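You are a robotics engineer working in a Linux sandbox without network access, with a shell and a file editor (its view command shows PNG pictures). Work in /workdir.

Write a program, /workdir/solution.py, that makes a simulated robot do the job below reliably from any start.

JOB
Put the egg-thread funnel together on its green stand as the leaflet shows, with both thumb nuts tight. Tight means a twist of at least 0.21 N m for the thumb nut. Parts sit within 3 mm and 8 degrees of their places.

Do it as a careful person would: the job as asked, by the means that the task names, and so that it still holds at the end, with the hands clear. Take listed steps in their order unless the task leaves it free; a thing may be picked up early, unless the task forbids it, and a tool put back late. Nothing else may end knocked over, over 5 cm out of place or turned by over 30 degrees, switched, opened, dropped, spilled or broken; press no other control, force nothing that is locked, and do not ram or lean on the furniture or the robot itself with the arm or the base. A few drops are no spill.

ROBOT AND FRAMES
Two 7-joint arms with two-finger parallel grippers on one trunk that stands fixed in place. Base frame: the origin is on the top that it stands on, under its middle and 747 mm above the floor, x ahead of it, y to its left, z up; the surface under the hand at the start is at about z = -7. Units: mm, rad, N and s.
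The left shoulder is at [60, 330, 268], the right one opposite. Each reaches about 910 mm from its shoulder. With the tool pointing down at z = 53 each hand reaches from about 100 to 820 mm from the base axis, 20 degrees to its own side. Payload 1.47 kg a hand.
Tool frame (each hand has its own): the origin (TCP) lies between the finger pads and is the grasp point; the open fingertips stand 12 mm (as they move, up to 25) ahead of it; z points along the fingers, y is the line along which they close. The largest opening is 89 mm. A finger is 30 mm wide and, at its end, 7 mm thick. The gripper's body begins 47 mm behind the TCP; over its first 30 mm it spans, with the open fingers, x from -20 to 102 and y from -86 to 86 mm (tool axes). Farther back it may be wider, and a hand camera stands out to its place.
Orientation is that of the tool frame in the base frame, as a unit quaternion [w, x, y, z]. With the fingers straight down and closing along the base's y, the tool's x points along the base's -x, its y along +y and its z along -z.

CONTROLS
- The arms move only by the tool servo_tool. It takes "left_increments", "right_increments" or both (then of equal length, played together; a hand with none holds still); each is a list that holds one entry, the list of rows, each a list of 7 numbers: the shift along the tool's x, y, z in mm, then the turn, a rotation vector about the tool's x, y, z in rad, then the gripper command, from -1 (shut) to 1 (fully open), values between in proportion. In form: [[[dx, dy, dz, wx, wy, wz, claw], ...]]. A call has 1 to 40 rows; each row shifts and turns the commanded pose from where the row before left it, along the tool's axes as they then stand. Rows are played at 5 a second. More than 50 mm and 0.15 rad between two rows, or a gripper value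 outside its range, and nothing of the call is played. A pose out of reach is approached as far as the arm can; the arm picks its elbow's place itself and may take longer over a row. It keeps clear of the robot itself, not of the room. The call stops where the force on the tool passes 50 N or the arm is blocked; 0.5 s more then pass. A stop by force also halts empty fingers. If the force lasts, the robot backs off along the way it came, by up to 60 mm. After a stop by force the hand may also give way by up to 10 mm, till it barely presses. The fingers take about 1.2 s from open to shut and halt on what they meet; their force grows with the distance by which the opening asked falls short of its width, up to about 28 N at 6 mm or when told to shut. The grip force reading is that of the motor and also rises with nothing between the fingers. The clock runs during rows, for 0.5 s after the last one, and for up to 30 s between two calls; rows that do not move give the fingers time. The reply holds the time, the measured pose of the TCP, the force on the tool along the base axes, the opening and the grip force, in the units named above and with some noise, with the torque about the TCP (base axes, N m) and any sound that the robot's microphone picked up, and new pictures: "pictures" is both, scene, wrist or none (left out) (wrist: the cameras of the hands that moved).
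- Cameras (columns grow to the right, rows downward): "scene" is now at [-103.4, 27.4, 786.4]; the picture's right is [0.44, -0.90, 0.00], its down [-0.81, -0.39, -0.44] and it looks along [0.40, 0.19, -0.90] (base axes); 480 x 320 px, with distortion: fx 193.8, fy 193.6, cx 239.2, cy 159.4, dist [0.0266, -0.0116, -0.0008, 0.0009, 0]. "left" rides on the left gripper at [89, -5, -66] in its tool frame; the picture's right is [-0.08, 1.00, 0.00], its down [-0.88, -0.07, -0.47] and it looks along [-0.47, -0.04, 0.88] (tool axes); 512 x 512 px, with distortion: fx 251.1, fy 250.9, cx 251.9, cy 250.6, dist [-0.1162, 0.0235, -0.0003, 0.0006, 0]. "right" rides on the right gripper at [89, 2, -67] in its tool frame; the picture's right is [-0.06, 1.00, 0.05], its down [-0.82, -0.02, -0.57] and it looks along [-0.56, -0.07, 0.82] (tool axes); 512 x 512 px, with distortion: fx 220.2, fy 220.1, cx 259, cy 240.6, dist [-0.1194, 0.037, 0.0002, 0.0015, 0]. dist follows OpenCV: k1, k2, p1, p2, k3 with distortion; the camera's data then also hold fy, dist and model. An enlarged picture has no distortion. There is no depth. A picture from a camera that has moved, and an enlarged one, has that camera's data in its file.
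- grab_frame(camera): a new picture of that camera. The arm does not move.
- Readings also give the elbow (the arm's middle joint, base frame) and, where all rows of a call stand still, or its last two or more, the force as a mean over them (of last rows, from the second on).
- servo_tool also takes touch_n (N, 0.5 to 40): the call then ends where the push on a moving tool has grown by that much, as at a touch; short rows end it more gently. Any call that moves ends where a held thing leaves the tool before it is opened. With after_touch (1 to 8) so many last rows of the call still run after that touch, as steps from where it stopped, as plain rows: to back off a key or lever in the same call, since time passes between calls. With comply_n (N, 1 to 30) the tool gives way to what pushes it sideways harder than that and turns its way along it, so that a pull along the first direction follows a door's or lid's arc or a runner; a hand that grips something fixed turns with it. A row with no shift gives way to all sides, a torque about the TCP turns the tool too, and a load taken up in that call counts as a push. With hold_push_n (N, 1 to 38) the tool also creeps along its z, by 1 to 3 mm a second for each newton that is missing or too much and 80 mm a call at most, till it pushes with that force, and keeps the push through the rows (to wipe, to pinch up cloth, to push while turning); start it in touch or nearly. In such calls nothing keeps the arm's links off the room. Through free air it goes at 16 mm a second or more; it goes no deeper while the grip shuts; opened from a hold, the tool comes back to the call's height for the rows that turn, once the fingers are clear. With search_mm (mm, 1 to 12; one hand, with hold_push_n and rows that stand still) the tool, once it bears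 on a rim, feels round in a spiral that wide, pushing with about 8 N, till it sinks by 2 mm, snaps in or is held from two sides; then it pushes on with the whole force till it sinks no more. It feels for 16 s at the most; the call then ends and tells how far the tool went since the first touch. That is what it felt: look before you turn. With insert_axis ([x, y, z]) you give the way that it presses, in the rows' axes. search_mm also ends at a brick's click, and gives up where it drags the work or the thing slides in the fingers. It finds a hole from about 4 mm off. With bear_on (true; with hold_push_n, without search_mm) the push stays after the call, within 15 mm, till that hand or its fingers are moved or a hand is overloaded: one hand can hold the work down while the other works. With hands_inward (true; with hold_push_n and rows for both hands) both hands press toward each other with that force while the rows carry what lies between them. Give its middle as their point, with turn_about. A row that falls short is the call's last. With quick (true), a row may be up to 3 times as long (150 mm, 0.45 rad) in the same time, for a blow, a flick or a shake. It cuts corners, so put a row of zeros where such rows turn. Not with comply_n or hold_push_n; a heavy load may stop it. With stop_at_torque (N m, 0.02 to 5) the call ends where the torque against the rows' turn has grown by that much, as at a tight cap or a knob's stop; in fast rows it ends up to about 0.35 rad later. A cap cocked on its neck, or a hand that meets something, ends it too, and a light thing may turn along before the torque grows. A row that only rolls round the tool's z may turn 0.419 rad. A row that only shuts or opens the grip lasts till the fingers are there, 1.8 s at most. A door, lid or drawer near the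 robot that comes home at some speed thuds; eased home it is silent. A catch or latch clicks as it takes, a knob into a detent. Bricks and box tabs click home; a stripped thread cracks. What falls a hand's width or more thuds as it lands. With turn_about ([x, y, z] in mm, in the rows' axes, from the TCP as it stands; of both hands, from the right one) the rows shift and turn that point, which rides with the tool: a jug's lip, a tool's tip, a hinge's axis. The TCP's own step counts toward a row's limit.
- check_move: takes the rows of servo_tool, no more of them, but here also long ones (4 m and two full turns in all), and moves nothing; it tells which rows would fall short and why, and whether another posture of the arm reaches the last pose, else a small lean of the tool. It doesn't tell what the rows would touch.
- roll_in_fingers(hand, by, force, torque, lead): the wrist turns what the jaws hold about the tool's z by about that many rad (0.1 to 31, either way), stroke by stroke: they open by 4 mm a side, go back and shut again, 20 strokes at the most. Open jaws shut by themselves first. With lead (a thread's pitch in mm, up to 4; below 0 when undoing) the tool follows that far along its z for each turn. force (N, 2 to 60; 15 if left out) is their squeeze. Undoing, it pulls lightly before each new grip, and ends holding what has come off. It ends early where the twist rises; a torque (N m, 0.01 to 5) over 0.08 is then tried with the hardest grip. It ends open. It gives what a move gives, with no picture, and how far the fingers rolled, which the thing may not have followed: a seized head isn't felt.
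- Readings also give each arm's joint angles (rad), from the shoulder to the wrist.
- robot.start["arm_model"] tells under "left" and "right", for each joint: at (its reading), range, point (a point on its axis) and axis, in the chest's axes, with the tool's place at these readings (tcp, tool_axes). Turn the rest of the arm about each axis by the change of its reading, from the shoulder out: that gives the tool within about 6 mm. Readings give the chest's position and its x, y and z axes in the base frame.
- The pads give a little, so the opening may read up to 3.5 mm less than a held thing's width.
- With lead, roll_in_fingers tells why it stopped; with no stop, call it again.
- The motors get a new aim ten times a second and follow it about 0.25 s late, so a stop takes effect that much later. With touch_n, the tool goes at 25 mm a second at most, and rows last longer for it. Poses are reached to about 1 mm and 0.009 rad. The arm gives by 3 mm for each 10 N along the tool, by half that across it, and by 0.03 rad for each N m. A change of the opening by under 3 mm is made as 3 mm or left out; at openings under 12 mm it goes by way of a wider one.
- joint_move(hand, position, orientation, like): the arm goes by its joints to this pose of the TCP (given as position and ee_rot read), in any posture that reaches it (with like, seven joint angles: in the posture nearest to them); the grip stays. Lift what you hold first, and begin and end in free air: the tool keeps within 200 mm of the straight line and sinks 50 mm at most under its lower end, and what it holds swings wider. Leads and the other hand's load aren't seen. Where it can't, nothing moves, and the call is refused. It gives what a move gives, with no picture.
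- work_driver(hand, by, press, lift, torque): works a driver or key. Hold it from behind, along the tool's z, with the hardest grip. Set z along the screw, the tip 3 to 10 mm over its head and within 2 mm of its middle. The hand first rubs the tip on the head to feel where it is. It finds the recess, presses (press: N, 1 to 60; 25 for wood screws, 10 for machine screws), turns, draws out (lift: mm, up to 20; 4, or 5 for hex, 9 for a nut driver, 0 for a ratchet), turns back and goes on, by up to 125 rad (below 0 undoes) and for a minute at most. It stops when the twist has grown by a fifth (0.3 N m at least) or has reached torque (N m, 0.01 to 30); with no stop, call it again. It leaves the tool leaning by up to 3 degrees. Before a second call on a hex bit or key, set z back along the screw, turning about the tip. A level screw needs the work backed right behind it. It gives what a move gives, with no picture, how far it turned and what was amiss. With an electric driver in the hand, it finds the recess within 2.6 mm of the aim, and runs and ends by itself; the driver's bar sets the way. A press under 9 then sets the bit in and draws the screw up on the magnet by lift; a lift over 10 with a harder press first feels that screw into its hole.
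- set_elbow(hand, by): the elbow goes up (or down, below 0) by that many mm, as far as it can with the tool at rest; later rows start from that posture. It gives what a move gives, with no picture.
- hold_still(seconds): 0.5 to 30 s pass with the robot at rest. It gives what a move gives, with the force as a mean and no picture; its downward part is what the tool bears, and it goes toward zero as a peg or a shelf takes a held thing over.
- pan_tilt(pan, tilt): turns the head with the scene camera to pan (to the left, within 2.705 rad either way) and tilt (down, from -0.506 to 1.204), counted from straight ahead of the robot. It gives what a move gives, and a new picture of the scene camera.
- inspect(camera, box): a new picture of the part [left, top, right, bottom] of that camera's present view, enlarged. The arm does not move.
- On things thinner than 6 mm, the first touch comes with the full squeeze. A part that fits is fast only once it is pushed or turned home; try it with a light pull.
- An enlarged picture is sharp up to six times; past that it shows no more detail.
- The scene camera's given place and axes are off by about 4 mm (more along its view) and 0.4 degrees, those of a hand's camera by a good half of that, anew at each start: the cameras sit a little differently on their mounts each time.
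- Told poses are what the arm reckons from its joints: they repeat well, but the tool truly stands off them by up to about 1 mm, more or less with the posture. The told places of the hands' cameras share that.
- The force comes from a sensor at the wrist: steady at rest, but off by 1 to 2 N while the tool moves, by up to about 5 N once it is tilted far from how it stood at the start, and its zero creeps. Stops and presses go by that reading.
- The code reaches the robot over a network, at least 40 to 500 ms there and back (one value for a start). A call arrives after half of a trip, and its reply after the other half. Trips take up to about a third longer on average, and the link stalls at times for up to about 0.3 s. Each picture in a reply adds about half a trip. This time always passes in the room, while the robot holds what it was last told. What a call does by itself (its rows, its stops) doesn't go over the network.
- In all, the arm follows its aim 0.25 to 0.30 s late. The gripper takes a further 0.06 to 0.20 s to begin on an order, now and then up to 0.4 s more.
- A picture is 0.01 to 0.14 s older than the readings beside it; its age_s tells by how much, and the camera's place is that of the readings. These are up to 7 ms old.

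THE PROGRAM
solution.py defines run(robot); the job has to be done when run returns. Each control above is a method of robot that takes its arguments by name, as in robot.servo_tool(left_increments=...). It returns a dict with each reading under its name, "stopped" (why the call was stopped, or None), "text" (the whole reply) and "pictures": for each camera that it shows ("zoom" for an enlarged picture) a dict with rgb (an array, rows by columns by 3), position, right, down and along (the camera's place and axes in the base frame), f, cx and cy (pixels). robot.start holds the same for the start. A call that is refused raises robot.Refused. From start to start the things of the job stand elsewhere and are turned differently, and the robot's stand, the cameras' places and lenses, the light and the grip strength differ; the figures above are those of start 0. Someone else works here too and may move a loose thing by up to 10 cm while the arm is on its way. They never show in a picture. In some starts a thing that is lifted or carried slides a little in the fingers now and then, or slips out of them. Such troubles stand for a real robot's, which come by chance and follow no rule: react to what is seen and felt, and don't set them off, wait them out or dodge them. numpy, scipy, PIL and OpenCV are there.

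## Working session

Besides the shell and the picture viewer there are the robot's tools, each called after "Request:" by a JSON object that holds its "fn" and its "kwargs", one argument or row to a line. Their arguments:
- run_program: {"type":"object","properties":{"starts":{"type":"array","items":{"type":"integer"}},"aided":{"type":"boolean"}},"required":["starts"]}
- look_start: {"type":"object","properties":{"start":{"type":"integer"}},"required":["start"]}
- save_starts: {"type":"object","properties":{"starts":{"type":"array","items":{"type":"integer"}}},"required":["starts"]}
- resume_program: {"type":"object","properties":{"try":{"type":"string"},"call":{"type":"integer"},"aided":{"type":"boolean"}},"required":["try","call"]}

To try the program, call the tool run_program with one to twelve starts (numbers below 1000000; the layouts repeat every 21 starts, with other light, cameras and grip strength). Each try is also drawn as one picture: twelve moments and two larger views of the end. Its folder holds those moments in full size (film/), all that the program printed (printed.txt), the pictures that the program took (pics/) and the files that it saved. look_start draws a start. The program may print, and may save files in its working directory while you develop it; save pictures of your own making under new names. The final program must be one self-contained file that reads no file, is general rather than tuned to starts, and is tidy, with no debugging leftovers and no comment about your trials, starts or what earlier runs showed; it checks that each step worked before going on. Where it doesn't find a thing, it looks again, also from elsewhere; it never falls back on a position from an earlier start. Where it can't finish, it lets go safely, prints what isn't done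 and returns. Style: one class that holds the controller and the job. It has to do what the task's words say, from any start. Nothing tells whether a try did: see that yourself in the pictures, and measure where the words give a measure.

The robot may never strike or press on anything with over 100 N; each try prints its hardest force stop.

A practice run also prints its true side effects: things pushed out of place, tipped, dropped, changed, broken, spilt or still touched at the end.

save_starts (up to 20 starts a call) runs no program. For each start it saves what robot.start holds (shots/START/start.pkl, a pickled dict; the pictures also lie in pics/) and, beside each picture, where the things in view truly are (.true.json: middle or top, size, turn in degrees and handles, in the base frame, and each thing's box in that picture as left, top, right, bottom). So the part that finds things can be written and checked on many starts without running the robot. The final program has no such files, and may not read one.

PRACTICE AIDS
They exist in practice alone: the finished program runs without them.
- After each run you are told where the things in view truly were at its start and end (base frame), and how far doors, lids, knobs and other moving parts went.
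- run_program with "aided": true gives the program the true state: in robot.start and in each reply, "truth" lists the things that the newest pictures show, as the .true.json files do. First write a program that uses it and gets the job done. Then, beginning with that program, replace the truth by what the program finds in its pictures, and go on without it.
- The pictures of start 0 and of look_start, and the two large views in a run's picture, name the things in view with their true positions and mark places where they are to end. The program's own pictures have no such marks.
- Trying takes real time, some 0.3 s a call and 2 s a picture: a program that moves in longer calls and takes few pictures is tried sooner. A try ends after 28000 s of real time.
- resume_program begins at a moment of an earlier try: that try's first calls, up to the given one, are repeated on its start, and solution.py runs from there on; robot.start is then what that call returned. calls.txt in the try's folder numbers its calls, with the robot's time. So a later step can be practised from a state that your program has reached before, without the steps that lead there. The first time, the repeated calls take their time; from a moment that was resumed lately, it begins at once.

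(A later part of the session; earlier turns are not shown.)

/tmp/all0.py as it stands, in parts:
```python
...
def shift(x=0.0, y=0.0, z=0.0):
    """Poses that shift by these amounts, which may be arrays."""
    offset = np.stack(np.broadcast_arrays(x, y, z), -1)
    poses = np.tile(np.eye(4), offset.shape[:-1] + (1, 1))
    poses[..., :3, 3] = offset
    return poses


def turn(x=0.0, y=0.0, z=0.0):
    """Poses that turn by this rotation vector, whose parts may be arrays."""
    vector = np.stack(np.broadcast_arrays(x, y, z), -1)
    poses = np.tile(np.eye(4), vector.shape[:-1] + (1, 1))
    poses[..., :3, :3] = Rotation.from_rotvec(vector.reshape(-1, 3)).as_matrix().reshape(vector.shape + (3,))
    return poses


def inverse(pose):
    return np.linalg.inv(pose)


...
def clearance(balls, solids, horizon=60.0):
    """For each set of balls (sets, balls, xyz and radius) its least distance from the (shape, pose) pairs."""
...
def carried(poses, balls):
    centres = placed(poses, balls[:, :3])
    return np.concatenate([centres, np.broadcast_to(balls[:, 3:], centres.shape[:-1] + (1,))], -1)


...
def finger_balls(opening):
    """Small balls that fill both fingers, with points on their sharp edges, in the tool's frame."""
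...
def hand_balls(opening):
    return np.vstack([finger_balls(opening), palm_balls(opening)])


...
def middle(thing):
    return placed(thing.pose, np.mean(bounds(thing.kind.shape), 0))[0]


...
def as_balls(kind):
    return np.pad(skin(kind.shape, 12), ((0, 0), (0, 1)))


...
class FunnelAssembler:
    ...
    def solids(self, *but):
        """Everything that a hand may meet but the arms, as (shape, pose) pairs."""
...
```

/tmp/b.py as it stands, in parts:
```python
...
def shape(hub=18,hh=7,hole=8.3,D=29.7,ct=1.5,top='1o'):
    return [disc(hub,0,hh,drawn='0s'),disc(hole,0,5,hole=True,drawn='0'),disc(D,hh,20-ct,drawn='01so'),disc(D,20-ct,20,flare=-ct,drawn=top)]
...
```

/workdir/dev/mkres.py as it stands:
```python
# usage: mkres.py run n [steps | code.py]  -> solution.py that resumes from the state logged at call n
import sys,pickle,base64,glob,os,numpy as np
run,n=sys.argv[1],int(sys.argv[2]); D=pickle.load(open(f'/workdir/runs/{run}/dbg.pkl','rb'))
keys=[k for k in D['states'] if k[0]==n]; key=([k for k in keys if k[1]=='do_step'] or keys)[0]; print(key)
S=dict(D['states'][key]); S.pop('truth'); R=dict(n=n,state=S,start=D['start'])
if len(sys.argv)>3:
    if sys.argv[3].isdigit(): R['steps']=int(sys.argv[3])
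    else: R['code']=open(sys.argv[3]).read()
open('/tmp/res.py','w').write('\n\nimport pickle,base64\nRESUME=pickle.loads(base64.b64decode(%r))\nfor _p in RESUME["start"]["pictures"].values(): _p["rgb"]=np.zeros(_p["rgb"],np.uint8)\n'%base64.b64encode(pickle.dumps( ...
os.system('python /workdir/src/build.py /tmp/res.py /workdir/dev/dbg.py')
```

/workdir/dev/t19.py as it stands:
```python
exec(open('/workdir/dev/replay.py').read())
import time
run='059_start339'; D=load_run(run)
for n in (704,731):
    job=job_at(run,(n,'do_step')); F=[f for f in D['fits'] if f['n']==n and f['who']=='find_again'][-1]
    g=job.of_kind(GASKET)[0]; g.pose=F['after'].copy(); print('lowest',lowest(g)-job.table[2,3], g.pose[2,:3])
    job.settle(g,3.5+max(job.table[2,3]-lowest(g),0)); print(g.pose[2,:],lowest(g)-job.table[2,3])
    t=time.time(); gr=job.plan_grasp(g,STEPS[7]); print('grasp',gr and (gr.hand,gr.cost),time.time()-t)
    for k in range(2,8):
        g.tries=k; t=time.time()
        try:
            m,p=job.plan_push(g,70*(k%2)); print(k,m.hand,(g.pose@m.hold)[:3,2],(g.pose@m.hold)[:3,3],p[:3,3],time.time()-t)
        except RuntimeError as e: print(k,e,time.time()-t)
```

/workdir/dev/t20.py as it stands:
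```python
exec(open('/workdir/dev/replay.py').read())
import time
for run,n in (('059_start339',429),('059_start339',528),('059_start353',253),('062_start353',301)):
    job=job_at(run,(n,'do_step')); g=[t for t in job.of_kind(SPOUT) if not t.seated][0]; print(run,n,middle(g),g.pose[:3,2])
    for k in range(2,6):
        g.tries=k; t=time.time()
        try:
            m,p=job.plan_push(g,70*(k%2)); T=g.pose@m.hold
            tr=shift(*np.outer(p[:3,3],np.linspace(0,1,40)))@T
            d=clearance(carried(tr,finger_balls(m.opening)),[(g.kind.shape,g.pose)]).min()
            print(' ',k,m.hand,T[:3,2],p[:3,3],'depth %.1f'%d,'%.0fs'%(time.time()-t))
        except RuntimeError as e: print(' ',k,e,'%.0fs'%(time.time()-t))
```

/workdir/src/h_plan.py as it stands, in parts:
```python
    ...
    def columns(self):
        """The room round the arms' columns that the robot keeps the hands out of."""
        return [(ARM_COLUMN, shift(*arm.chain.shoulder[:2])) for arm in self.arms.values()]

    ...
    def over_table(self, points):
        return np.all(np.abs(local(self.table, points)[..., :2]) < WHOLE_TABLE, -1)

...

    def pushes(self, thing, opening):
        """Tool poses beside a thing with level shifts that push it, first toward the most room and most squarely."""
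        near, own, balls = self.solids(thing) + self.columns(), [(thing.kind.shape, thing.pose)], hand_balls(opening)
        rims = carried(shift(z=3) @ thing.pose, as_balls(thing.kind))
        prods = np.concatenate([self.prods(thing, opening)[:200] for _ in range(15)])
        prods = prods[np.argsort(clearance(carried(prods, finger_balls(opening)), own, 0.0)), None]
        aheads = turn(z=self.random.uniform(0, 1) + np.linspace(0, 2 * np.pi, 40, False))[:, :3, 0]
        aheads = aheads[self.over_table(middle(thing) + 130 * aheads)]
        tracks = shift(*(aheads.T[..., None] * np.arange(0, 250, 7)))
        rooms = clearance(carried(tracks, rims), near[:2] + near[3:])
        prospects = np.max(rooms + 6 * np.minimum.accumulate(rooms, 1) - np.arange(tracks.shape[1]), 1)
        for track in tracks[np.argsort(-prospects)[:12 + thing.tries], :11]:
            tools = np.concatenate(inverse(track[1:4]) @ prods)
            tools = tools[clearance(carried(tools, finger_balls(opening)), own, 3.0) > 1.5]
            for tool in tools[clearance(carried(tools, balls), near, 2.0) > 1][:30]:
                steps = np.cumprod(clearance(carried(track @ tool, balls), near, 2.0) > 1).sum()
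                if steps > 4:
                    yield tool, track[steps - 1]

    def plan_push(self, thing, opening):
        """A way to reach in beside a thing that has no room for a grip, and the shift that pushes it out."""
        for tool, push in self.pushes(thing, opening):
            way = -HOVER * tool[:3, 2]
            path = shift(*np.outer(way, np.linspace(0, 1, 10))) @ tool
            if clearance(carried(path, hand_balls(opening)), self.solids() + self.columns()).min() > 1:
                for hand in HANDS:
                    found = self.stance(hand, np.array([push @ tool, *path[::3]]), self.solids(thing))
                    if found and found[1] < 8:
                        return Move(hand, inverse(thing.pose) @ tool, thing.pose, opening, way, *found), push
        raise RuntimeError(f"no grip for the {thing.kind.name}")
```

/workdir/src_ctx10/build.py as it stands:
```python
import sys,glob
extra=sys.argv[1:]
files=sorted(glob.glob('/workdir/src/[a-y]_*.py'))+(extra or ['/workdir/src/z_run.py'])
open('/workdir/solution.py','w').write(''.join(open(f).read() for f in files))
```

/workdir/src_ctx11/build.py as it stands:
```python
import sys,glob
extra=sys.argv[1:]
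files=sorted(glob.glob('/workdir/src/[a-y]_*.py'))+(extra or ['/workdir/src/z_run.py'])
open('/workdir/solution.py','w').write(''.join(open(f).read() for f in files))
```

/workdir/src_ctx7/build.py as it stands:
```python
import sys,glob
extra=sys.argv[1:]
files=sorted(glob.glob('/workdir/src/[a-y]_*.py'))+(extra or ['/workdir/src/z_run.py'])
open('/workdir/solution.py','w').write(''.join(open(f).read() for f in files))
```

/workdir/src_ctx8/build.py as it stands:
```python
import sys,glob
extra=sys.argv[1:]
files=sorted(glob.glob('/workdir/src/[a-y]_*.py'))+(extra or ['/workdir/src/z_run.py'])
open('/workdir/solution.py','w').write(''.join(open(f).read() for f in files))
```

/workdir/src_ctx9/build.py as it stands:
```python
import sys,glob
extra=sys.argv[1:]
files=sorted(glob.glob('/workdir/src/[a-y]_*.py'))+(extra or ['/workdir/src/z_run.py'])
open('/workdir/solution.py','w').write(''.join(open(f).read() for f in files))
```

```bash
cd /workdir && export OMP_NUM_THREADS=1 OPENBLAS_NUM_THREADS=1 && python - <<'E'
s=open('src/h_plan.py').read()
a=s.index('    def pushes(self'); b=s.index('    def plan_push(self')
s=s[:a]+'''    def pushes(self, thing, opening):
        """Merit, tool pose and level shift of pushes on a thing. Good ones hit it squarely and lead to much room."""
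        near, own = self.solids(thing) + self.columns(), [(thing.kind.shape, thing.pose)]
        balls, fingers = hand_balls(opening), finger_balls(opening)
        prods = np.concatenate([self.prods(thing, opening)[:200] for _ in range(15)])
        prods = prods[np.argsort(clearance(carried(prods, fingers), own, 0.0)), None]
        aheads = turn(z=self.random.uniform(0, 1) + np.linspace(0, 2 * np.pi, 40, False))[:, :3, 0]
        aheads = aheads[self.over_table(middle(thing) + 130 * aheads)]
        tracks = shift(*(aheads.T[..., None] * np.arange(0, 250, 7)))
        rooms = clearance(carried(tracks @ shift(z=3) @ thing.pose, as_balls(thing.kind)), near[:2] + near[3:])
        prospects = np.max(rooms + 6 * np.minimum.accumulate(rooms, 1) - np.arange(tracks.shape[1]), 1)
        for i in np.argsort(-prospects)[:22]:
            tools = np.concatenate(inverse(tracks[i, 1:4]) @ prods)
            tools = tools[clearance(carried(tools, fingers), own, 3.0) > 1.5]
            for tool in tools[clearance(carried(tools, balls), near, 2.0) > 1][:20]:
                steps = np.cumprod(clearance(carried(tracks[i, :11] @ tool, balls), near, 2.0) > 1).sum()
                if steps > 4:
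                    cut = clearance(carried(tracks[i, :steps] @ tool, fingers), own, 0.0).min()
                    yield prospects[i] + steps - 5 * max(cut, -8), tool, tracks[i, steps - 1]

'''+s[b:]
s=s.replace("for tool, push in self.pushes(thing, opening):","for _, tool, push in sorted(self.pushes(thing, opening), key=lambda choice: -choice[0]):")
open('src/h_plan.py','w').write(s)
E
python src/build.py; python dev/t20.py; python dev/t19.py
```

```text
059_start339 429 [143.42 -95.74   0.69] [-0.42 -0.89  0.18]
  2 left [-0.15 -0.11 -0.98] [-7.66 69.58  0.  ] depth -7.9 7s
  3 left [-0.03 -0.02 -1.  ] [-17.09  67.88   0.  ] depth -6.8 8s
  4 left [ 0.09  0.31 -0.95] [-17.04  67.9    0.  ] depth -7.6 7s
  5 left [-0.04 -0.   -1.  ] [-25.6   65.15   0.  ] depth -5.9 8s
059_start339 528 [ 140.1  -100.87    0.69] [-0.26 -0.95  0.18]
  2 left [-0.15 -0.11 -0.98] [-7.66 69.58  0.  ] depth -7.4 7s
  3 right [ 0.06 -0.73 -0.68] [-52.73 -46.04   0.  ] depth -4.3 8s
  4 left [ 0.06  0.29 -0.96] [-6.2  69.72  0.  ] depth -8.3 7s
  5 left [-0.09 -0.24 -0.97] [-35.48  60.34   0.  ] depth -5.5 8s
059_start353 253 [ 94.93 249.26  -0.09] [0.68 0.71 0.18]
  2 left [-0.05  0.65 -0.76] [-58.52 -38.42   0.  ] depth -6.2 6s
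  3 left [-0.49  0.82 -0.29] [-59.28 -37.23   0.  ] depth -5.8 5s
  4 left [-0.08  0.79 -0.61] [-59.31 -37.18   0.  ] depth -7.0 6s
  5 left [-0.17  0.95 -0.26] [-60.34 -35.48   0.  ] depth -7.6 5s
062_start353 301 [106.58 247.58  -0.09] [-0.05  0.98  0.18]
  2 left [ 0.22  0.51 -0.83] [-51.79 -47.1    0.  ] depth -6.0 6s
  3 right [ 0.01  0.23 -0.97] [-52.73 -46.04   0.  ] depth -6.4 5s
  4 left [-0.08  0.79 -0.61] [-52.76 -46.     0.  ] depth -5.4 6s
  5 left [-0.42  0.84 -0.35] [-60.34 -35.48   0.  ] depth -6.6 5s
lowest -2.3882539732295704 [0.01 0.43 0.9 ]
[0.01 0.43 0.9  5.61] -2.3882539732295704
grasp None 0.018836021423339844
2 left [-0.02 -0.4  -0.92] [384.01 322.43  22.31] [ 38.42 -58.52   0.  ] 7.011568307876587
3 left [-0.36  0.66 -0.66] [317.24 111.66  40.04] [ 46.04 -52.73   0.  ] 5.75881028175354
4 right [-0.17  0.13 -0.98] [386.52 318.93  21.85] [ 37.18 -59.31   0.  ] 7.18308162689209
5 left [ 0.16  0.05 -0.99] [406.61 295.89  20.58] [ 44.48 -54.05   0.  ] 5.865210056304932
6 left [-0.06  0.02 -1.  ] [382.11 321.26  21.74] [ 39.85 -57.55   0.  ] 7.2764105796813965
7 left [-0.03 -0.56 -0.83] [367.92 289.1   37.76] [ 29.98 -63.26   0.  ] 5.968847274780273
lowest -0.49507549290788244 [ 0.01 -0.34  0.94]
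[ 0.01 -0.34  0.94  4.87] -0.49507549290788244
grasp None 0.01825571060180664
2 left [-0.41  0.35 -0.84] [387.28 297.4   23.41] [ 28.79 -63.81   0.  ] 9.366874933242798
3 left [ 0.09  0.1  -0.99] [392.57 330.8   21.09] [ 37.23 -59.28   0.  ] 7.502286911010742
4 left [-0.26  0.18 -0.95] [382.74 302.    22.64] [ 37.18 -59.31   0.  ] 9.20823073387146
5 left [ 0.17  0.05 -0.98] [409.89 276.8   20.95] [ 35.48 -60.34   0.  ] 7.379161596298218
6 left [-0.22  0.05 -0.98] [381.74 302.3   21.87] [ 48.36 -50.61   0.  ] 9.14829158782959
7 left [-0.6   0.06 -0.79] [366.79 259.58  28.27] [ 39.51 -57.79   0.  ] 7.963460206985474
```

```bash
cd /workdir && export OMP_NUM_THREADS=1 OPENBLAS_NUM_THREADS=1 && python dev/mkres.py 059_start353 253 1
```

```text
(253, 'do_step')
```

Request:
{"fn": "resume_program", "kwargs": {
  "try": "059_start353",
  "call": 253,
  "aided": true
}}

```text
start 353: the program ran to its end; ended at 655 s after 75 calls; force stops 0; side effects: none; picture: runs/064_start353/film.png
truly, at the start (base frame, mm): drip pan middle [364.0, -8.0, 7.0], turned -80.0 degrees; spout plate middle [77.0, 551.0, 16.0], turned 73.0 degrees; copper funnel middle [319.0, 536.0, 24.0], turned -115.0 degrees; brass spout middle [219.0, -177.0, 0.0], turned -91.0 degrees; brass spout middle [411.0, -124.0, 0.0], turned 100.0 degrees; brass spout middle [139.0, -4.0, 0.0], turned -33.0 degrees; brass spout middle [94.0, 249.0, 0.0], turned 128.0 degrees; brass spout middle [101.0, 163.0, 0.0], turned 151.0 degrees; yolk sieve middle [461.0, 133.0, 12.0], turned -50.0 degrees; funnel lid middle [421.0, 314.0, 10.0], turned -94.0 degrees; thumb nut middle [115.0, 92.0, 4.0], turned 73.0 degrees; thumb nut middle [522.0, -83.0, 4.0], turned 150.0 degrees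; leaflet middle [625.0, 284.0, 127.0], turned -82.0 degrees; spout rack middle [256.0, -18.0, 12.0], turned -81.0 degrees; funnel stand middle [280.0, 258.0, 53.0], turned -92.0 degrees
truly, at the end (base frame, mm): drip pan middle [280.0, 258.0, 21.0], turned -92.0 degrees; spout plate middle [281.0, 258.0, 93.0], turned -92.0 degrees; gasket middle [149.0, 521.0, 14.0], turned 69.0 degrees; copper funnel middle [319.0, 536.0, 24.0], turned -115.0 degrees; brass spout middle [281.0, 234.0, 88.0], turned -63.0 degrees; brass spout middle [280.0, 212.0, 88.0], turned -134.0 degrees; brass spout middle [282.0, 258.0, 88.0], turned -135.0 degrees; brass spout middle [282.0, 303.0, 88.0], turned -71.0 degrees; brass spout middle [282.0, 281.0, 88.0], turned -62.0 degrees; yolk sieve middle [461.0, 133.0, 12.0], turned -50.0 degrees; funnel lid middle [421.0, 314.0, 10.0], turned -94.0 degrees; thumb nut middle [115.0, 92.0, 4.0], turned 73.0 degrees; thumb nut middle [522.0, -83.0, 4.0], turned 150.0 degrees; plate rest middle [111.0, 533.0, 3.0], turned -111.0 degrees
Trying again: the spout was pushed out to make room for a grip.
The funnel is together.
calls 328 clock 654.9
```

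```bash
cd /workdir && cut -c1-200 runs/064_start353/log.txt | grep -v do_step
```

```text
253 push spout [ 94.9 249.3  -0.1] left [-0.1  0.7 -0.8] w0 by [-58.5 -38.4   0. ] t 467
258   fit sight spout sup 0.59 moved [ 0.1 -1.6 -0.1] [-0.   0.  -3.9] err [ 1.  -1.4 -0.1] tilt 79.4/79
262   ERROR the spout was pushed out to make room for a grip
263 find_again spout t 507
276   fit find_again spout sup 0.51 moved [-0.2  0.6  2. ] [-0.7  1.1  0.3] err [-0.1  0.6  1.4] tilt 80.6/79
276   adopt [('1.21', [40.0, 215.0, 1.0], True)] ['err [-0.1  0.6  1.4] tilt 80.6/79']
276 pick spout [ 39.9 214.6  -0.1] left p44 c5.0 w32 t 538
284   fit sight spout sup 0.49 moved [-0.4 -1.6 -0.1] [ 0.  -0.   0.1] err [-0.6 -1.  -0.2] tilt 79.4/79
286   fit sight spout sup 0.58 moved [ 0.4 -0.  -0. ] [-0.   0.  -0.2] err [-0.1 -1.  -0.3] tilt 79.4/79
290 lay_down left t 578
297 let_go w 15.2 f 25.1 z 30.8 t 601
299 pick spout [ 402.1 -103.3   -0.1] left p56 c5.0 w32 t 607
304   fit sight spout sup 0.55 moved [ 0.3  1.2 -0.2] [ 0.  -0.  -0.9] err [ 0.4  1.  -0.3] tilt 79.4/79
306   fit sight spout sup 0.60 moved [-0.4 -0.1 -0.2] [ 0.  -0.   0.1] err [ 0.   0.9 -0.5] tilt 79.4/79
310 seat spout p-23 ^9 t 628
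319   fit sight_host spout plate sup 0.64 moved [-0.1 -0.7  0.4] [0.  0.  0.1] err [ 1.  -0.3  0.6] tilt 0.0/0
320   fit sight_load spout sup 0.89 moved [-0.1  0.   0.2] [0.3 0.8 0.6] err [-0.2  0.2  0.4] tilt 0.8/1
322   lower left -1.3 False [-1.1, -0.2, -0.4] [0.02, 0.02, 0.0]
322 let_go w 15.2 f 25.0 z 131.7 t 646
325   fit sight_host spout plate sup 0.62 moved [-0.2  0.2  0.2] [-0.  0.  0.] err [ 0.8 -0.1  0.8] tilt 0.0/0
326   fit check_seat spout sup 0.83 moved [-1.8 -1.8 -1.4] [ 1.  -1.2  0. ] err [-0.8 -0.9 -1.1] tilt 1.6/0
326 leave left t 651
328 leave right t 655
```

```bash
cd /workdir && python src/build.py dev/dbg.py
```

```text
(no output)
```

Request:
{"fn": "run_program", "kwargs": {
  "starts": [357,358,359,360,361,362,363,364,365,366,367,368],
  "aided": true
}}

```text
start 357: the program ran to its end; ended at 1404 s after 651 calls; force stops 0; side effects: none; picture: runs/065_start357/film.png
truly, at the start (base frame, mm): drip pan middle [485.0, 44.0, 6.0], turned 91.0 degrees; gasket middle [199.0, 524.0, 13.0], turned 60.0 degrees; copper funnel middle [352.0, 483.0, 23.0], turned -101.0 degrees; brass spout middle [178.0, -290.0, -2.0], turned -12.0 degrees; brass spout middle [360.0, 169.0, -2.0], turned -36.0 degrees; brass spout middle [171.0, 258.0, -2.0], turned -179.0 degrees; brass spout middle [132.0, -88.0, -2.0], turned 157.0 degrees; brass spout middle [289.0, -240.0, -2.0], turned 72.0 degrees; yolk sieve middle [320.0, -44.0, 11.0], turned 102.0 degrees; funnel lid middle [450.0, -125.0, 9.0], turned 7.0 degrees; thumb nut middle [192.0, -197.0, 3.0], turned 90.0 degrees; thumb nut middle [50.0, -90.0, 3.0], turned -33.0 degrees; leaflet middle [638.0, 264.0, 125.0], turned -86.0 degrees; plate rest middle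 [159.0, 537.0, 2.0], turned -112.0 degrees; funnel stand middle [254.0, 217.0, 52.0], turned -85.0 degrees; spout rack middle [171.0, -2.0, 11.0], turned -65.0 degrees
truly, at the end (base frame, mm): drip pan middle [253.0, 218.0, 20.0], turned 95.0 degrees; spout plate middle [254.0, 218.0, 92.0], turned -85.0 degrees; gasket middle [254.0, 217.0, 98.0], turned 95.0 degrees; copper funnel middle [254.0, 217.0, 130.0], turned 95.0 degrees; yolk sieve middle [253.0, 217.0, 153.0], turned 95.0 degrees; funnel lid middle [254.0, 217.0, 180.0], turned -85.0 degrees; thumb nut middle [245.0, 323.0, 113.0], turned 89.0 degrees; thumb nut middle [263.0, 112.0, 113.0], turned -101.0 degrees; plate rest middle [159.0, 537.0, 2.0], turned -112.0 degrees
The funnel is together.
calls 651 clock 1403.9

start 358: the program ran to its end; ended at 1260 s after 701 calls; force stops 0; side effects: none; picture: runs/065_start358/film.png
truly, at the start (base frame, mm): drip pan middle [277.0, -186.0, 9.0], turned -91.0 degrees; spout plate middle [207.0, 446.0, 18.0], turned 91.0 degrees; gasket middle [318.0, 419.0, 16.0], turned 98.0 degrees; copper funnel middle [473.0, 347.0, 26.0], turned -82.0 degrees; brass spout middle [376.0, 142.0, 1.0], turned -24.0 degrees; brass spout middle [448.0, -43.0, 1.0], turned 125.0 degrees; brass spout middle [421.0, 135.0, 1.0], turned -20.0 degrees; brass spout middle [438.0, -293.0, 1.0], turned -135.0 degrees; yolk sieve middle [351.0, -98.0, 14.0], turned -89.0 degrees; funnel lid middle [348.0, -252.0, 12.0], turned -103.0 degrees; thumb nut middle [252.0, -298.0, 6.0], turned -120.0 degrees; thumb nut middle [180.0, -331.0, 6.0], turned -28.0 degrees; leaflet middle [614.0, -40.0, 128.0], turned -103.0 degrees; funnel stand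 middle [266.0, 102.0, 55.0], turned -98.0 degrees; plate rest middle [271.0, 426.0, 5.0], turned -96.0 degrees
truly, at the end (base frame, mm): drip pan middle [265.0, 101.0, 23.0], turned 82.0 degrees; spout plate middle [266.0, 103.0, 95.0], turned 82.0 degrees; gasket middle [264.0, 102.0, 101.0], turned 82.0 degrees; copper funnel middle [265.0, 102.0, 133.0], turned 82.0 degrees; yolk sieve middle [265.0, 102.0, 156.0], turned 82.0 degrees; funnel lid middle [265.0, 103.0, 183.0], turned -98.0 degrees; thumb nut middle [280.0, 207.0, 116.0], turned -92.0 degrees; thumb nut middle [251.0, -3.0, 116.0], turned -60.0 degrees
Trying again: the spout plate has slid in the fingers.
Trying again: the left hand was stopped: stopped in row 5 (left hand): the held thing left the tool; the commanded pose is now the measured one.
Trying again: the spout isn't in the fingers.
Trying again: the right arm was stopped: stopped (right hand): the held thing left the tool; the commanded pose is now the measured one.
Trying again: the lid isn't in the fingers.
The funnel is together.
calls 699 clock 1259.5

start 359: the program ran to its end; ended at 1212 s after 591 calls; force stops 0; side effects: none; picture: runs/065_start359/film.png
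truly, at the start (base frame, mm): drip pan middle [423.0, 29.0, 10.0], turned 101.0 degrees; spout plate middle [237.0, 509.0, 19.0], turned 64.0 degrees; gasket middle [339.0, 480.0, 17.0], turned 78.0 degrees; copper funnel middle [487.0, 457.0, 27.0], turned -64.0 degrees; brass spout middle [514.0, 261.0, 2.0], turned 1.0 degrees; brass spout middle [403.0, 152.0, 2.0], turned -170.0 degrees; brass spout middle [186.0, -246.0, 2.0], turned 169.0 degrees; brass spout middle [115.0, -174.0, 2.0], turned 85.0 degrees; brass spout middle [482.0, -64.0, 2.0], turned 119.0 degrees; yolk sieve middle [448.0, -221.0, 15.0], turned -142.0 degrees; funnel lid middle [346.0, -45.0, 13.0], turned 79.0 degrees; thumb nut middle [221.0, -259.0, 7.0], turned -122.0 degrees; thumb nut middle [142.0, 92.0, 7.0], turned 168.0 degrees; funnel stand middle [304.0, 198.0, 56.0], turned -96.0 degrees; leaflet middle [649.0, 56.0, 130.0], turned -95.0 degrees; spout rack middle [213.0, -107.0, 15.0], turned -45.0 degrees
truly, at the end (base frame, mm): drip pan middle [303.0, 197.0, 24.0], turned -96.0 degrees; spout plate middle [304.0, 198.0, 96.0], turned -96.0 degrees; gasket middle [303.0, 198.0, 102.0], turned -96.0 degrees; copper funnel middle [304.0, 197.0, 134.0], turned -96.0 degrees; yolk sieve middle [304.0, 198.0, 157.0], turned 84.0 degrees; funnel lid middle [305.0, 197.0, 184.0], turned 84.0 degrees; thumb nut middle [293.0, 93.0, 117.0], turned -94.0 degrees; thumb nut middle [315.0, 303.0, 117.0], turned 104.0 degrees
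The funnel is together.
calls 591 clock 1211.9

start 360: the program ran to its end; ended at 1595 s after 700 calls; force stops 0; side effects: none; picture: runs/065_start360/film.png
truly, at the start (base frame, mm): drip pan middle [405.0, 161.0, 8.0], turned 73.0 degrees; spout plate middle [271.0, 557.0, 17.0], turned 59.0 degrees; gasket middle [342.0, 500.0, 15.0], turned -124.0 degrees; copper funnel middle [485.0, 381.0, 25.0], turned -98.0 degrees; brass spout middle [387.0, -83.0, 1.0], turned 176.0 degrees; brass spout middle [329.0, -103.0, 1.0], turned -42.0 degrees; brass spout middle [335.0, -167.0, 1.0], turned 27.0 degrees; brass spout middle [65.0, -151.0, 1.0], turned -75.0 degrees; brass spout middle [451.0, 89.0, 1.0], turned 7.0 degrees; yolk sieve middle [280.0, -56.0, 13.0], turned 74.0 degrees; funnel lid middle [107.0, 96.0, 11.0], turned -104.0 degrees; thumb nut middle [95.0, -250.0, 5.0], turned -79.0 degrees; thumb nut middle [203.0, -257.0, 5.0], turned -49.0 degrees; leaflet middle [624.0, 140.0, 128.0], turned -98.0 degrees; funnel stand middle [281.0, 198.0, 54.0], turned -103.0 degrees; spout rack middle [186.0, -79.0, 13.0], turned -107.0 degrees
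truly, at the end (base frame, mm): drip pan middle [281.0, 198.0, 22.0], turned -103.0 degrees; spout plate middle [281.0, 198.0, 94.0], turned 77.0 degrees; gasket middle [281.0, 197.0, 100.0], turned 77.0 degrees; copper funnel middle [281.0, 198.0, 132.0], turned 77.0 degrees; brass spout middle [281.0, 198.0, 89.0], turned -73.0 degrees; brass spout middle [276.0, 176.0, 89.0], turned -62.0 degrees; yolk sieve middle [280.0, 198.0, 155.0], turned 77.0 degrees; funnel lid middle [280.0, 199.0, 182.0], turned -104.0 degrees; thumb nut middle [257.0, 95.0, 115.0], turned 33.0 degrees; thumb nut middle [306.0, 301.0, 115.0], turned -93.0 degrees; plate rest middle [311.0, 528.0, 4.0], turned -132.0 degrees
Trying again: the spout plate has slid in the fingers.
Trying again: the left hand was stopped: stopped in row 17 (left hand): the held thing left the tool; the commanded pose is now the measured one.
Trying again: the spout isn't in the fingers.
Trying again: no free way for the left arm.
Trying again: no free way for the left arm.
Trying again: the gasket has slid in the fingers.
Trying again: the left arm refuses its way.
Trying again: the left arm refuses its way.
The funnel is together.
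calls 693 clock 1594.9

start 361: the program ran to its end; ended at 1338 s after 653 calls; force stops 0; side effects: none; picture: runs/065_start361/film.png
truly, at the start (base frame, mm): drip pan middle [445.0, -166.0, 11.0], turned 18.0 degrees; spout plate middle [188.0, 524.0, 20.0], turned 83.0 degrees; gasket middle [282.0, 527.0, 18.0], turned 95.0 degrees; copper funnel middle [495.0, 442.0, 28.0], turned -118.0 degrees; brass spout middle [198.0, 345.0, 3.0], turned 29.0 degrees; brass spout middle [273.0, -267.0, 3.0], turned -102.0 degrees; brass spout middle [410.0, 213.0, 3.0], turned -80.0 degrees; brass spout middle [64.0, -172.0, 3.0], turned -98.0 degrees; brass spout middle [122.0, -216.0, 3.0], turned 97.0 degrees; yolk sieve middle [434.0, 52.0, 16.0], turned -109.0 degrees; funnel lid middle [312.0, -65.0, 14.0], turned -85.0 degrees; thumb nut middle [169.0, -44.0, 8.0], turned -155.0 degrees; thumb nut middle [334.0, -221.0, 8.0], turned -131.0 degrees; leaflet middle [686.0, 236.0, 130.0], turned -102.0 degrees; funnel stand middle [298.0, 200.0, 57.0], turned -96.0 degrees; spout rack middle [233.0, -60.0, 16.0], turned -96.0 degrees
truly, at the end (base frame, mm): drip pan middle [297.0, 199.0, 25.0], turned 84.0 degrees; spout plate middle [298.0, 200.0, 97.0], turned 84.0 degrees; gasket middle [298.0, 200.0, 102.0], turned 84.0 degrees; copper funnel middle [298.0, 200.0, 134.0], turned -96.0 degrees; yolk sieve middle [298.0, 201.0, 157.0], turned 84.0 degrees; funnel lid middle [299.0, 201.0, 184.0], turned -96.0 degrees; thumb nut middle [309.0, 305.0, 117.0], turned -128.0 degrees; thumb nut middle [286.0, 94.0, 117.0], turned -126.0 degrees
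Trying again: the right arm was stopped: stopped (right hand): the held thing left the tool; the commanded pose is now the measured one.
Trying again: the drip pan isn't in the fingers.
Trying again: the left arm refuses its way.
Trying again: the right arm took another posture.
Trying again: the right arm took another posture.
The funnel is together.
calls 649 clock 1337.6

start 362: the program ran to its end; ended at 1166 s after 641 calls; force stops 0; side effects: none; picture: runs/065_start362/film.png
truly, at the start (base frame, mm): drip pan middle [352.0, -204.0, 4.0], turned 78.0 degrees; gasket middle [215.0, 526.0, 11.0], turned 91.0 degrees; copper funnel middle [409.0, 485.0, 21.0], turned -78.0 degrees; brass spout middle [376.0, 251.0, -3.0], turned 117.0 degrees; brass spout middle [527.0, -64.0, -3.0], turned -47.0 degrees; brass spout middle [138.0, 133.0, -3.0], turned -54.0 degrees; brass spout middle [375.0, 209.0, -3.0], turned 89.0 degrees; brass spout middle [536.0, 22.0, -3.0], turned -142.0 degrees; yolk sieve middle [405.0, 30.0, 9.0], turned -66.0 degrees; funnel lid middle [334.0, -5.0, 7.0], turned 105.0 degrees; thumb nut middle [127.0, -38.0, 1.0], turned -134.0 degrees; thumb nut middle [419.0, 161.0, 1.0], turned -73.0 degrees; leaflet middle [630.0, 312.0, 124.0], turned -83.0 degrees; funnel stand middle [263.0, 229.0, 50.0], turned -86.0 degrees; plate rest middle [173.0, 524.0, 0.0], turned -84.0 degrees; spout rack middle [248.0, -38.0, 9.0], turned -86.0 degrees
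truly, at the end (base frame, mm): drip pan middle [264.0, 229.0, 18.0], turned -86.0 degrees; spout plate middle [264.0, 229.0, 90.0], turned -86.0 degrees; gasket middle [263.0, 228.0, 96.0], turned -86.0 degrees; copper funnel middle [264.0, 229.0, 128.0], turned -86.0 degrees; yolk sieve middle [263.0, 228.0, 151.0], turned -85.0 degrees; funnel lid middle [263.0, 229.0, 178.0], turned 94.0 degrees; thumb nut middle [271.0, 123.0, 111.0], turned -42.0 degrees; thumb nut middle [255.0, 334.0, 111.0], turned -115.0 degrees; plate rest middle [173.0, 525.0, 0.0], turned -84.0 degrees
Trying again: the drip pan isn't where it was.
Trying again: the gasket isn't in the fingers.
Trying again: the thumb nut didn't take the thread.
The funnel is together.
calls 641 clock 1165.6

start 363: the program ran to its end; ended at 1209 s after 669 calls; force stops 0; side effects: none; picture: runs/065_start363/film.png
truly, at the start (base frame, mm): drip pan middle [423.0, -44.0, 7.0], turned -166.0 degrees; spout plate middle [221.0, 320.0, 16.0], turned -96.0 degrees; gasket middle [295.0, 306.0, 14.0], turned -95.0 degrees; copper funnel middle [509.0, 238.0, 24.0], turned -21.0 degrees; brass spout middle [304.0, -546.0, 0.0], turned 71.0 degrees; brass spout middle [-2.0, -234.0, 0.0], turned 158.0 degrees; brass spout middle [273.0, -216.0, 0.0], turned 86.0 degrees; brass spout middle [9.0, -92.0, 0.0], turned 62.0 degrees; yolk sieve middle [505.0, -385.0, 12.0], turned 152.0 degrees; funnel lid middle [363.0, -261.0, 10.0], turned 74.0 degrees; thumb nut middle [443.0, -279.0, 4.0], turned -27.0 degrees; thumb nut middle [231.0, -453.0, 4.0], turned -147.0 degrees; leaflet middle [629.0, -82.0, 127.0], turned -100.0 degrees; funnel stand middle [272.0, -14.0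, 54.0], turned -98.0 degrees; spout rack middle [216.0, -295.0, 12.0], turned -55.0 degrees; plate rest middle [252.0, 312.0, 3.0], turned -97.0 degrees
truly, at the end (base frame, mm): drip pan middle [272.0, -14.0, 21.0], turned 82.0 degrees; spout plate middle [272.0, -15.0, 93.0], turned -98.0 degrees; gasket middle [272.0, -14.0, 99.0], turned -98.0 degrees; copper funnel middle [272.0, -14.0, 131.0], turned -98.0 degrees; brass spout middle [269.0, -37.0, 88.0], turned -121.0 degrees; brass spout middle [272.0, -15.0, 88.0], turned -160.0 degrees; brass spout middle [278.0, 30.0, 88.0], turned -54.0 degrees; brass spout middle [266.0, -60.0, 88.0], turned -113.0 degrees; brass spout middle [275.0, 8.0, 88.0], turned -127.0 degrees; yolk sieve middle [271.0, -14.0, 154.0], turned 82.0 degrees; funnel lid middle [271.0, -13.0, 181.0], turned -97.0 degrees; thumb nut middle [286.0, 91.0, 114.0], turned -77.0 degrees; thumb nut middle [257.0, -119.0, 114.0], turned -8.0 degrees
Trying again: the thumb nut didn't take the thread.
The funnel is together.
calls 669 clock 1208.5

start 364: the program ran to its end; ended at 1365 s after 710 calls; force stops 0; side effects: none; picture: runs/065_start364/film.png
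truly, at the start (base frame, mm): drip pan middle [327.0, -79.0, 8.0], turned 84.0 degrees; spout plate middle [99.0, 532.0, 17.0], turned 103.0 degrees; gasket middle [204.0, 549.0, 15.0], turned 96.0 degrees; copper funnel middle [397.0, 562.0, 25.0], turned -82.0 degrees; brass spout middle [176.0, -83.0, 0.0], turned -68.0 degrees; brass spout middle [173.0, -141.0, 0.0], turned 159.0 degrees; brass spout middle [490.0, -112.0, 0.0], turned -167.0 degrees; brass spout middle [153.0, 214.0, 0.0], turned 7.0 degrees; yolk sieve middle [425.0, 149.0, 13.0], turned -98.0 degrees; funnel lid middle [405.0, -116.0, 11.0], turned -93.0 degrees; thumb nut middle [558.0, -46.0, 5.0], turned 52.0 degrees; thumb nut middle [93.0, -132.0, 5.0], turned 168.0 degrees; leaflet middle [600.0, 268.0, 127.0], turned -83.0 degrees; spout rack middle [249.0, -42.0, 13.0], turned -91.0 degrees; funnel stand middle [256.0, 231.0, 54.0], turned -86.0 degrees; plate rest middle [158.0, 540.0, 4.0], turned -82.0 degrees
truly, at the end (base frame, mm): drip pan middle [255.0, 232.0, 22.0], turned -86.0 degrees; spout plate middle [256.0, 231.0, 94.0], turned 94.0 degrees; copper funnel middle [255.0, 232.0, 132.0], turned 95.0 degrees; yolk sieve middle [255.0, 232.0, 155.0], turned -86.0 degrees; funnel lid middle [254.0, 231.0, 182.0], turned 94.0 degrees; thumb nut middle [248.0, 337.0, 115.0], turned -23.0 degrees; thumb nut middle [264.0, 126.0, 115.0], turned 125.0 degrees; plate rest middle [159.0, 540.0, 4.0], turned -83.0 degrees
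Trying again: the right arm refuses its way.
Trying again: the right arm refuses its way.
Trying again: no free way for the right arm.
Trying again: the spout isn't in the fingers.
Trying again: the spout isn't where it was.
The funnel is together.
calls 704 clock 1364.8

start 365: the program ran to its end; ended at 1275 s after 576 calls; force stops 0; side effects: none; picture: runs/065_start365/film.png
truly, at the start (base frame, mm): drip pan middle [300.0, -143.0, 5.0], turned -100.0 degrees; spout plate middle [209.0, 476.0, 14.0], turned -138.0 degrees; gasket middle [277.0, 413.0, 12.0], turned -140.0 degrees; copper funnel middle [481.0, 422.0, 22.0], turned -103.0 degrees; brass spout middle [473.0, 155.0, -3.0], turned 46.0 degrees; brass spout middle [402.0, -227.0, -3.0], turned -170.0 degrees; brass spout middle [57.0, -227.0, -3.0], turned -108.0 degrees; brass spout middle [135.0, -50.0, -3.0], turned 80.0 degrees; brass spout middle [494.0, -5.0, -3.0], turned -135.0 degrees; yolk sieve middle [397.0, -67.0, 10.0], turned -81.0 degrees; funnel lid middle [423.0, -368.0, 8.0], turned 1.0 degrees; thumb nut middle [517.0, -222.0, 2.0], turned 31.0 degrees; thumb nut middle [463.0, -166.0, 2.0], turned 153.0 degrees; funnel stand middle [292.0, 104.0, 51.0], turned -100.0 degrees; spout rack middle [211.0, -151.0, 18.0], turned -100.0 degrees; leaflet middle [655.0, 51.0, 124.0], turned -103.0 degrees
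truly, at the end (base frame, mm): drip pan middle [293.0, 103.0, 19.0], turned 80.0 degrees; spout plate middle [292.0, 103.0, 91.0], turned 80.0 degrees; gasket middle [291.0, 104.0, 96.0], turned -100.0 degrees; copper funnel middle [292.0, 104.0, 128.0], turned 80.0 degrees; brass spout middle [297.0, 126.0, 85.0], turned -91.0 degrees; brass spout middle [300.0, 148.0, 85.0], turned -95.0 degrees; brass spout middle [285.0, 58.0, 85.0], turned -86.0 degrees; brass spout middle [292.0, 103.0, 85.0], turned -114.0 degrees; brass spout middle [288.0, 80.0, 85.0], turned -71.0 degrees; yolk sieve middle [292.0, 105.0, 151.0], turned 80.0 degrees; funnel lid middle [292.0, 105.0, 178.0], turned 80.0 degrees; thumb nut middle [310.0, 209.0, 111.0], turned 173.0 degrees; thumb nut middle [273.0, 0.0, 111.0], turned -69.0 degrees
The funnel is together.
calls 576 clock 1274.4

start 366: the program ran to its end; ended at 1075 s after 607 calls; force stops 0; side effects: none; picture: runs/065_start366/film.png
truly, at the start (base frame, mm): drip pan middle [228.0, -340.0, 8.0], turned 100.0 degrees; spout plate middle [207.0, 518.0, 17.0], turned 66.0 degrees; gasket middle [302.0, 498.0, 15.0], turned 81.0 degrees; copper funnel middle [451.0, 388.0, 25.0], turned 71.0 degrees; brass spout middle [163.0, 171.0, 1.0], turned -36.0 degrees; brass spout middle [452.0, -185.0, 1.0], turned -108.0 degrees; brass spout middle [113.0, -92.0, 1.0], turned -27.0 degrees; brass spout middle [418.0, -234.0, 1.0], turned -7.0 degrees; brass spout middle [342.0, -157.0, 1.0], turned -70.0 degrees; yolk sieve middle [400.0, -53.0, 13.0], turned -54.0 degrees; funnel lid middle [444.0, 162.0, 11.0], turned 115.0 degrees; thumb nut middle [95.0, -189.0, 5.0], turned -25.0 degrees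; thumb nut middle [508.0, -97.0, 5.0], turned -11.0 degrees; funnel stand middle [298.0, 203.0, 54.0], turned -94.0 degrees; spout rack middle [258.0, -90.0, 13.0], turned -87.0 degrees; leaflet middle [667.0, 162.0, 128.0], turned -100.0 degrees
truly, at the end (base frame, mm): drip pan middle [297.0, 204.0, 22.0], turned 86.0 degrees; spout plate middle [298.0, 202.0, 94.0], turned 86.0 degrees; gasket middle [298.0, 203.0, 100.0], turned -94.0 degrees; copper funnel middle [298.0, 202.0, 132.0], turned 86.0 degrees; yolk sieve middle [298.0, 202.0, 155.0], turned -94.0 degrees; funnel lid middle [299.0, 201.0, 182.0], turned 86.0 degrees; thumb nut middle [305.0, 309.0, 115.0], turned -94.0 degrees; thumb nut middle [291.0, 97.0, 115.0], turned -135.0 degrees
The funnel is together.
calls 607 clock 1074.8

start 367: the program ran to its end; ended at 1225 s after 674 calls; force stops 1, the hardest at 50 N; side effects: none; picture: runs/065_start367/film.png
truly, at the start (base frame, mm): drip pan middle [420.0, -623.0, 3.0], turned -175.0 degrees; spout plate middle [123.0, 130.0, 12.0], turned 75.0 degrees; gasket middle [206.0, 114.0, 10.0], turned 80.0 degrees; copper funnel middle [362.0, -8.0, 20.0], turned 111.0 degrees; brass spout middle [406.0, -202.0, -4.0], turned -154.0 degrees; brass spout middle [86.0, -479.0, -4.0], turned 175.0 degrees; brass spout middle [273.0, -547.0, -4.0], turned -73.0 degrees; brass spout middle [242.0, -513.0, 16.0], turned 34.0 degrees; brass spout middle [348.0, -305.0, -4.0], turned -84.0 degrees; yolk sieve middle [442.0, -442.0, 8.0], turned -99.0 degrees; funnel lid middle [68.0, -139.0, 6.0], turned 113.0 degrees; thumb nut middle [25.0, -445.0, 0.0], turned -48.0 degrees; thumb nut middle [323.0, -387.0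, 0.0], turned 88.0 degrees; leaflet middle [545.0, -106.0, 123.0], turned -77.0 degrees; funnel stand middle [204.0, -164.0, 49.0], turned -80.0 degrees; plate rest middle [164.0, 124.0, -1.0], turned -99.0 degrees
truly, at the end (base frame, mm): drip pan middle [203.0, -163.0, 17.0], turned -80.0 degrees; spout plate middle [204.0, -165.0, 89.0], turned 100.0 degrees; gasket middle [204.0, -165.0, 95.0], turned 100.0 degrees; copper funnel middle [203.0, -163.0, 127.0], turned -80.0 degrees; yolk sieve middle [203.0, -163.0, 150.0], turned -80.0 degrees; funnel lid middle [204.0, -163.0, 177.0], turned -80.0 degrees; thumb nut middle [185.0, -59.0, 110.0], turned -176.0 degrees; thumb nut middle [221.0, -268.0, 110.0], turned -169.0 degrees; leaflet middle [545.0, -106.0, 123.0], turned -77.0 degrees
Trying again: the thumb nut didn't take the thread.
Trying again: the thumb nut has slid in the fingers.
Trying again: the left hand was stopped: stopped in row 5 (left hand): the force on the tool passed its limit at 50 N (the readings are from after the stop); the commanded pose is now the measured one.
The funnel is together.
calls 672 clock 1224.8

start 368: the program ran to its end; ended at 1284 s after 585 calls; force stops 0; side effects: none; picture: runs/065_start368/film.png
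truly, at the start (base frame, mm): drip pan middle [396.0, -8.0, 7.0], turned -90.0 degrees; spout plate middle [97.0, 565.0, 16.0], turned 131.0 degrees; gasket middle [184.0, 611.0, 14.0], turned 128.0 degrees; copper funnel middle [370.0, 541.0, 24.0], turned -91.0 degrees; brass spout middle [582.0, 85.0, -1.0], turned -160.0 degrees; brass spout middle [530.0, -96.0, -1.0], turned 64.0 degrees; brass spout middle [342.0, 387.0, -1.0], turned -56.0 degrees; brass spout middle [213.0, -145.0, -1.0], turned 78.0 degrees; brass spout middle [326.0, -210.0, -1.0], turned -5.0 degrees; yolk sieve middle [393.0, 186.0, 12.0], turned 104.0 degrees; funnel lid middle [291.0, 17.0, 10.0], turned -83.0 degrees; thumb nut middle [526.0, -27.0, 4.0], turned -120.0 degrees; thumb nut middle [111.0, -43.0, 4.0], turned 74.0 degrees; leaflet middle [584.0, 369.0, 126.0], turned -92.0 degrees; spout rack middle [218.0, 21.0, 12.0], turned -84.0 degrees; funnel stand middle [225.0, 289.0, 53.0], turned -84.0 degrees
truly, at the end (base frame, mm): drip pan middle [225.0, 288.0, 21.0], turned 96.0 degrees; spout plate middle [225.0, 288.0, 93.0], turned -84.0 degrees; gasket middle [224.0, 288.0, 99.0], turned -84.0 degrees; copper funnel middle [224.0, 289.0, 131.0], turned 96.0 degrees; yolk sieve middle [225.0, 289.0, 154.0], turned 96.0 degrees; funnel lid middle [225.0, 289.0, 181.0], turned -84.0 degrees; thumb nut middle [236.0, 183.0, 114.0], turned 175.0 degrees; thumb nut middle [213.0, 394.0, 114.0], turned 81.0 degrees; plate rest middle [144.0, 588.0, 3.0], turned -58.0 degrees
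The funnel is together.
calls 582 clock 1284.0
```

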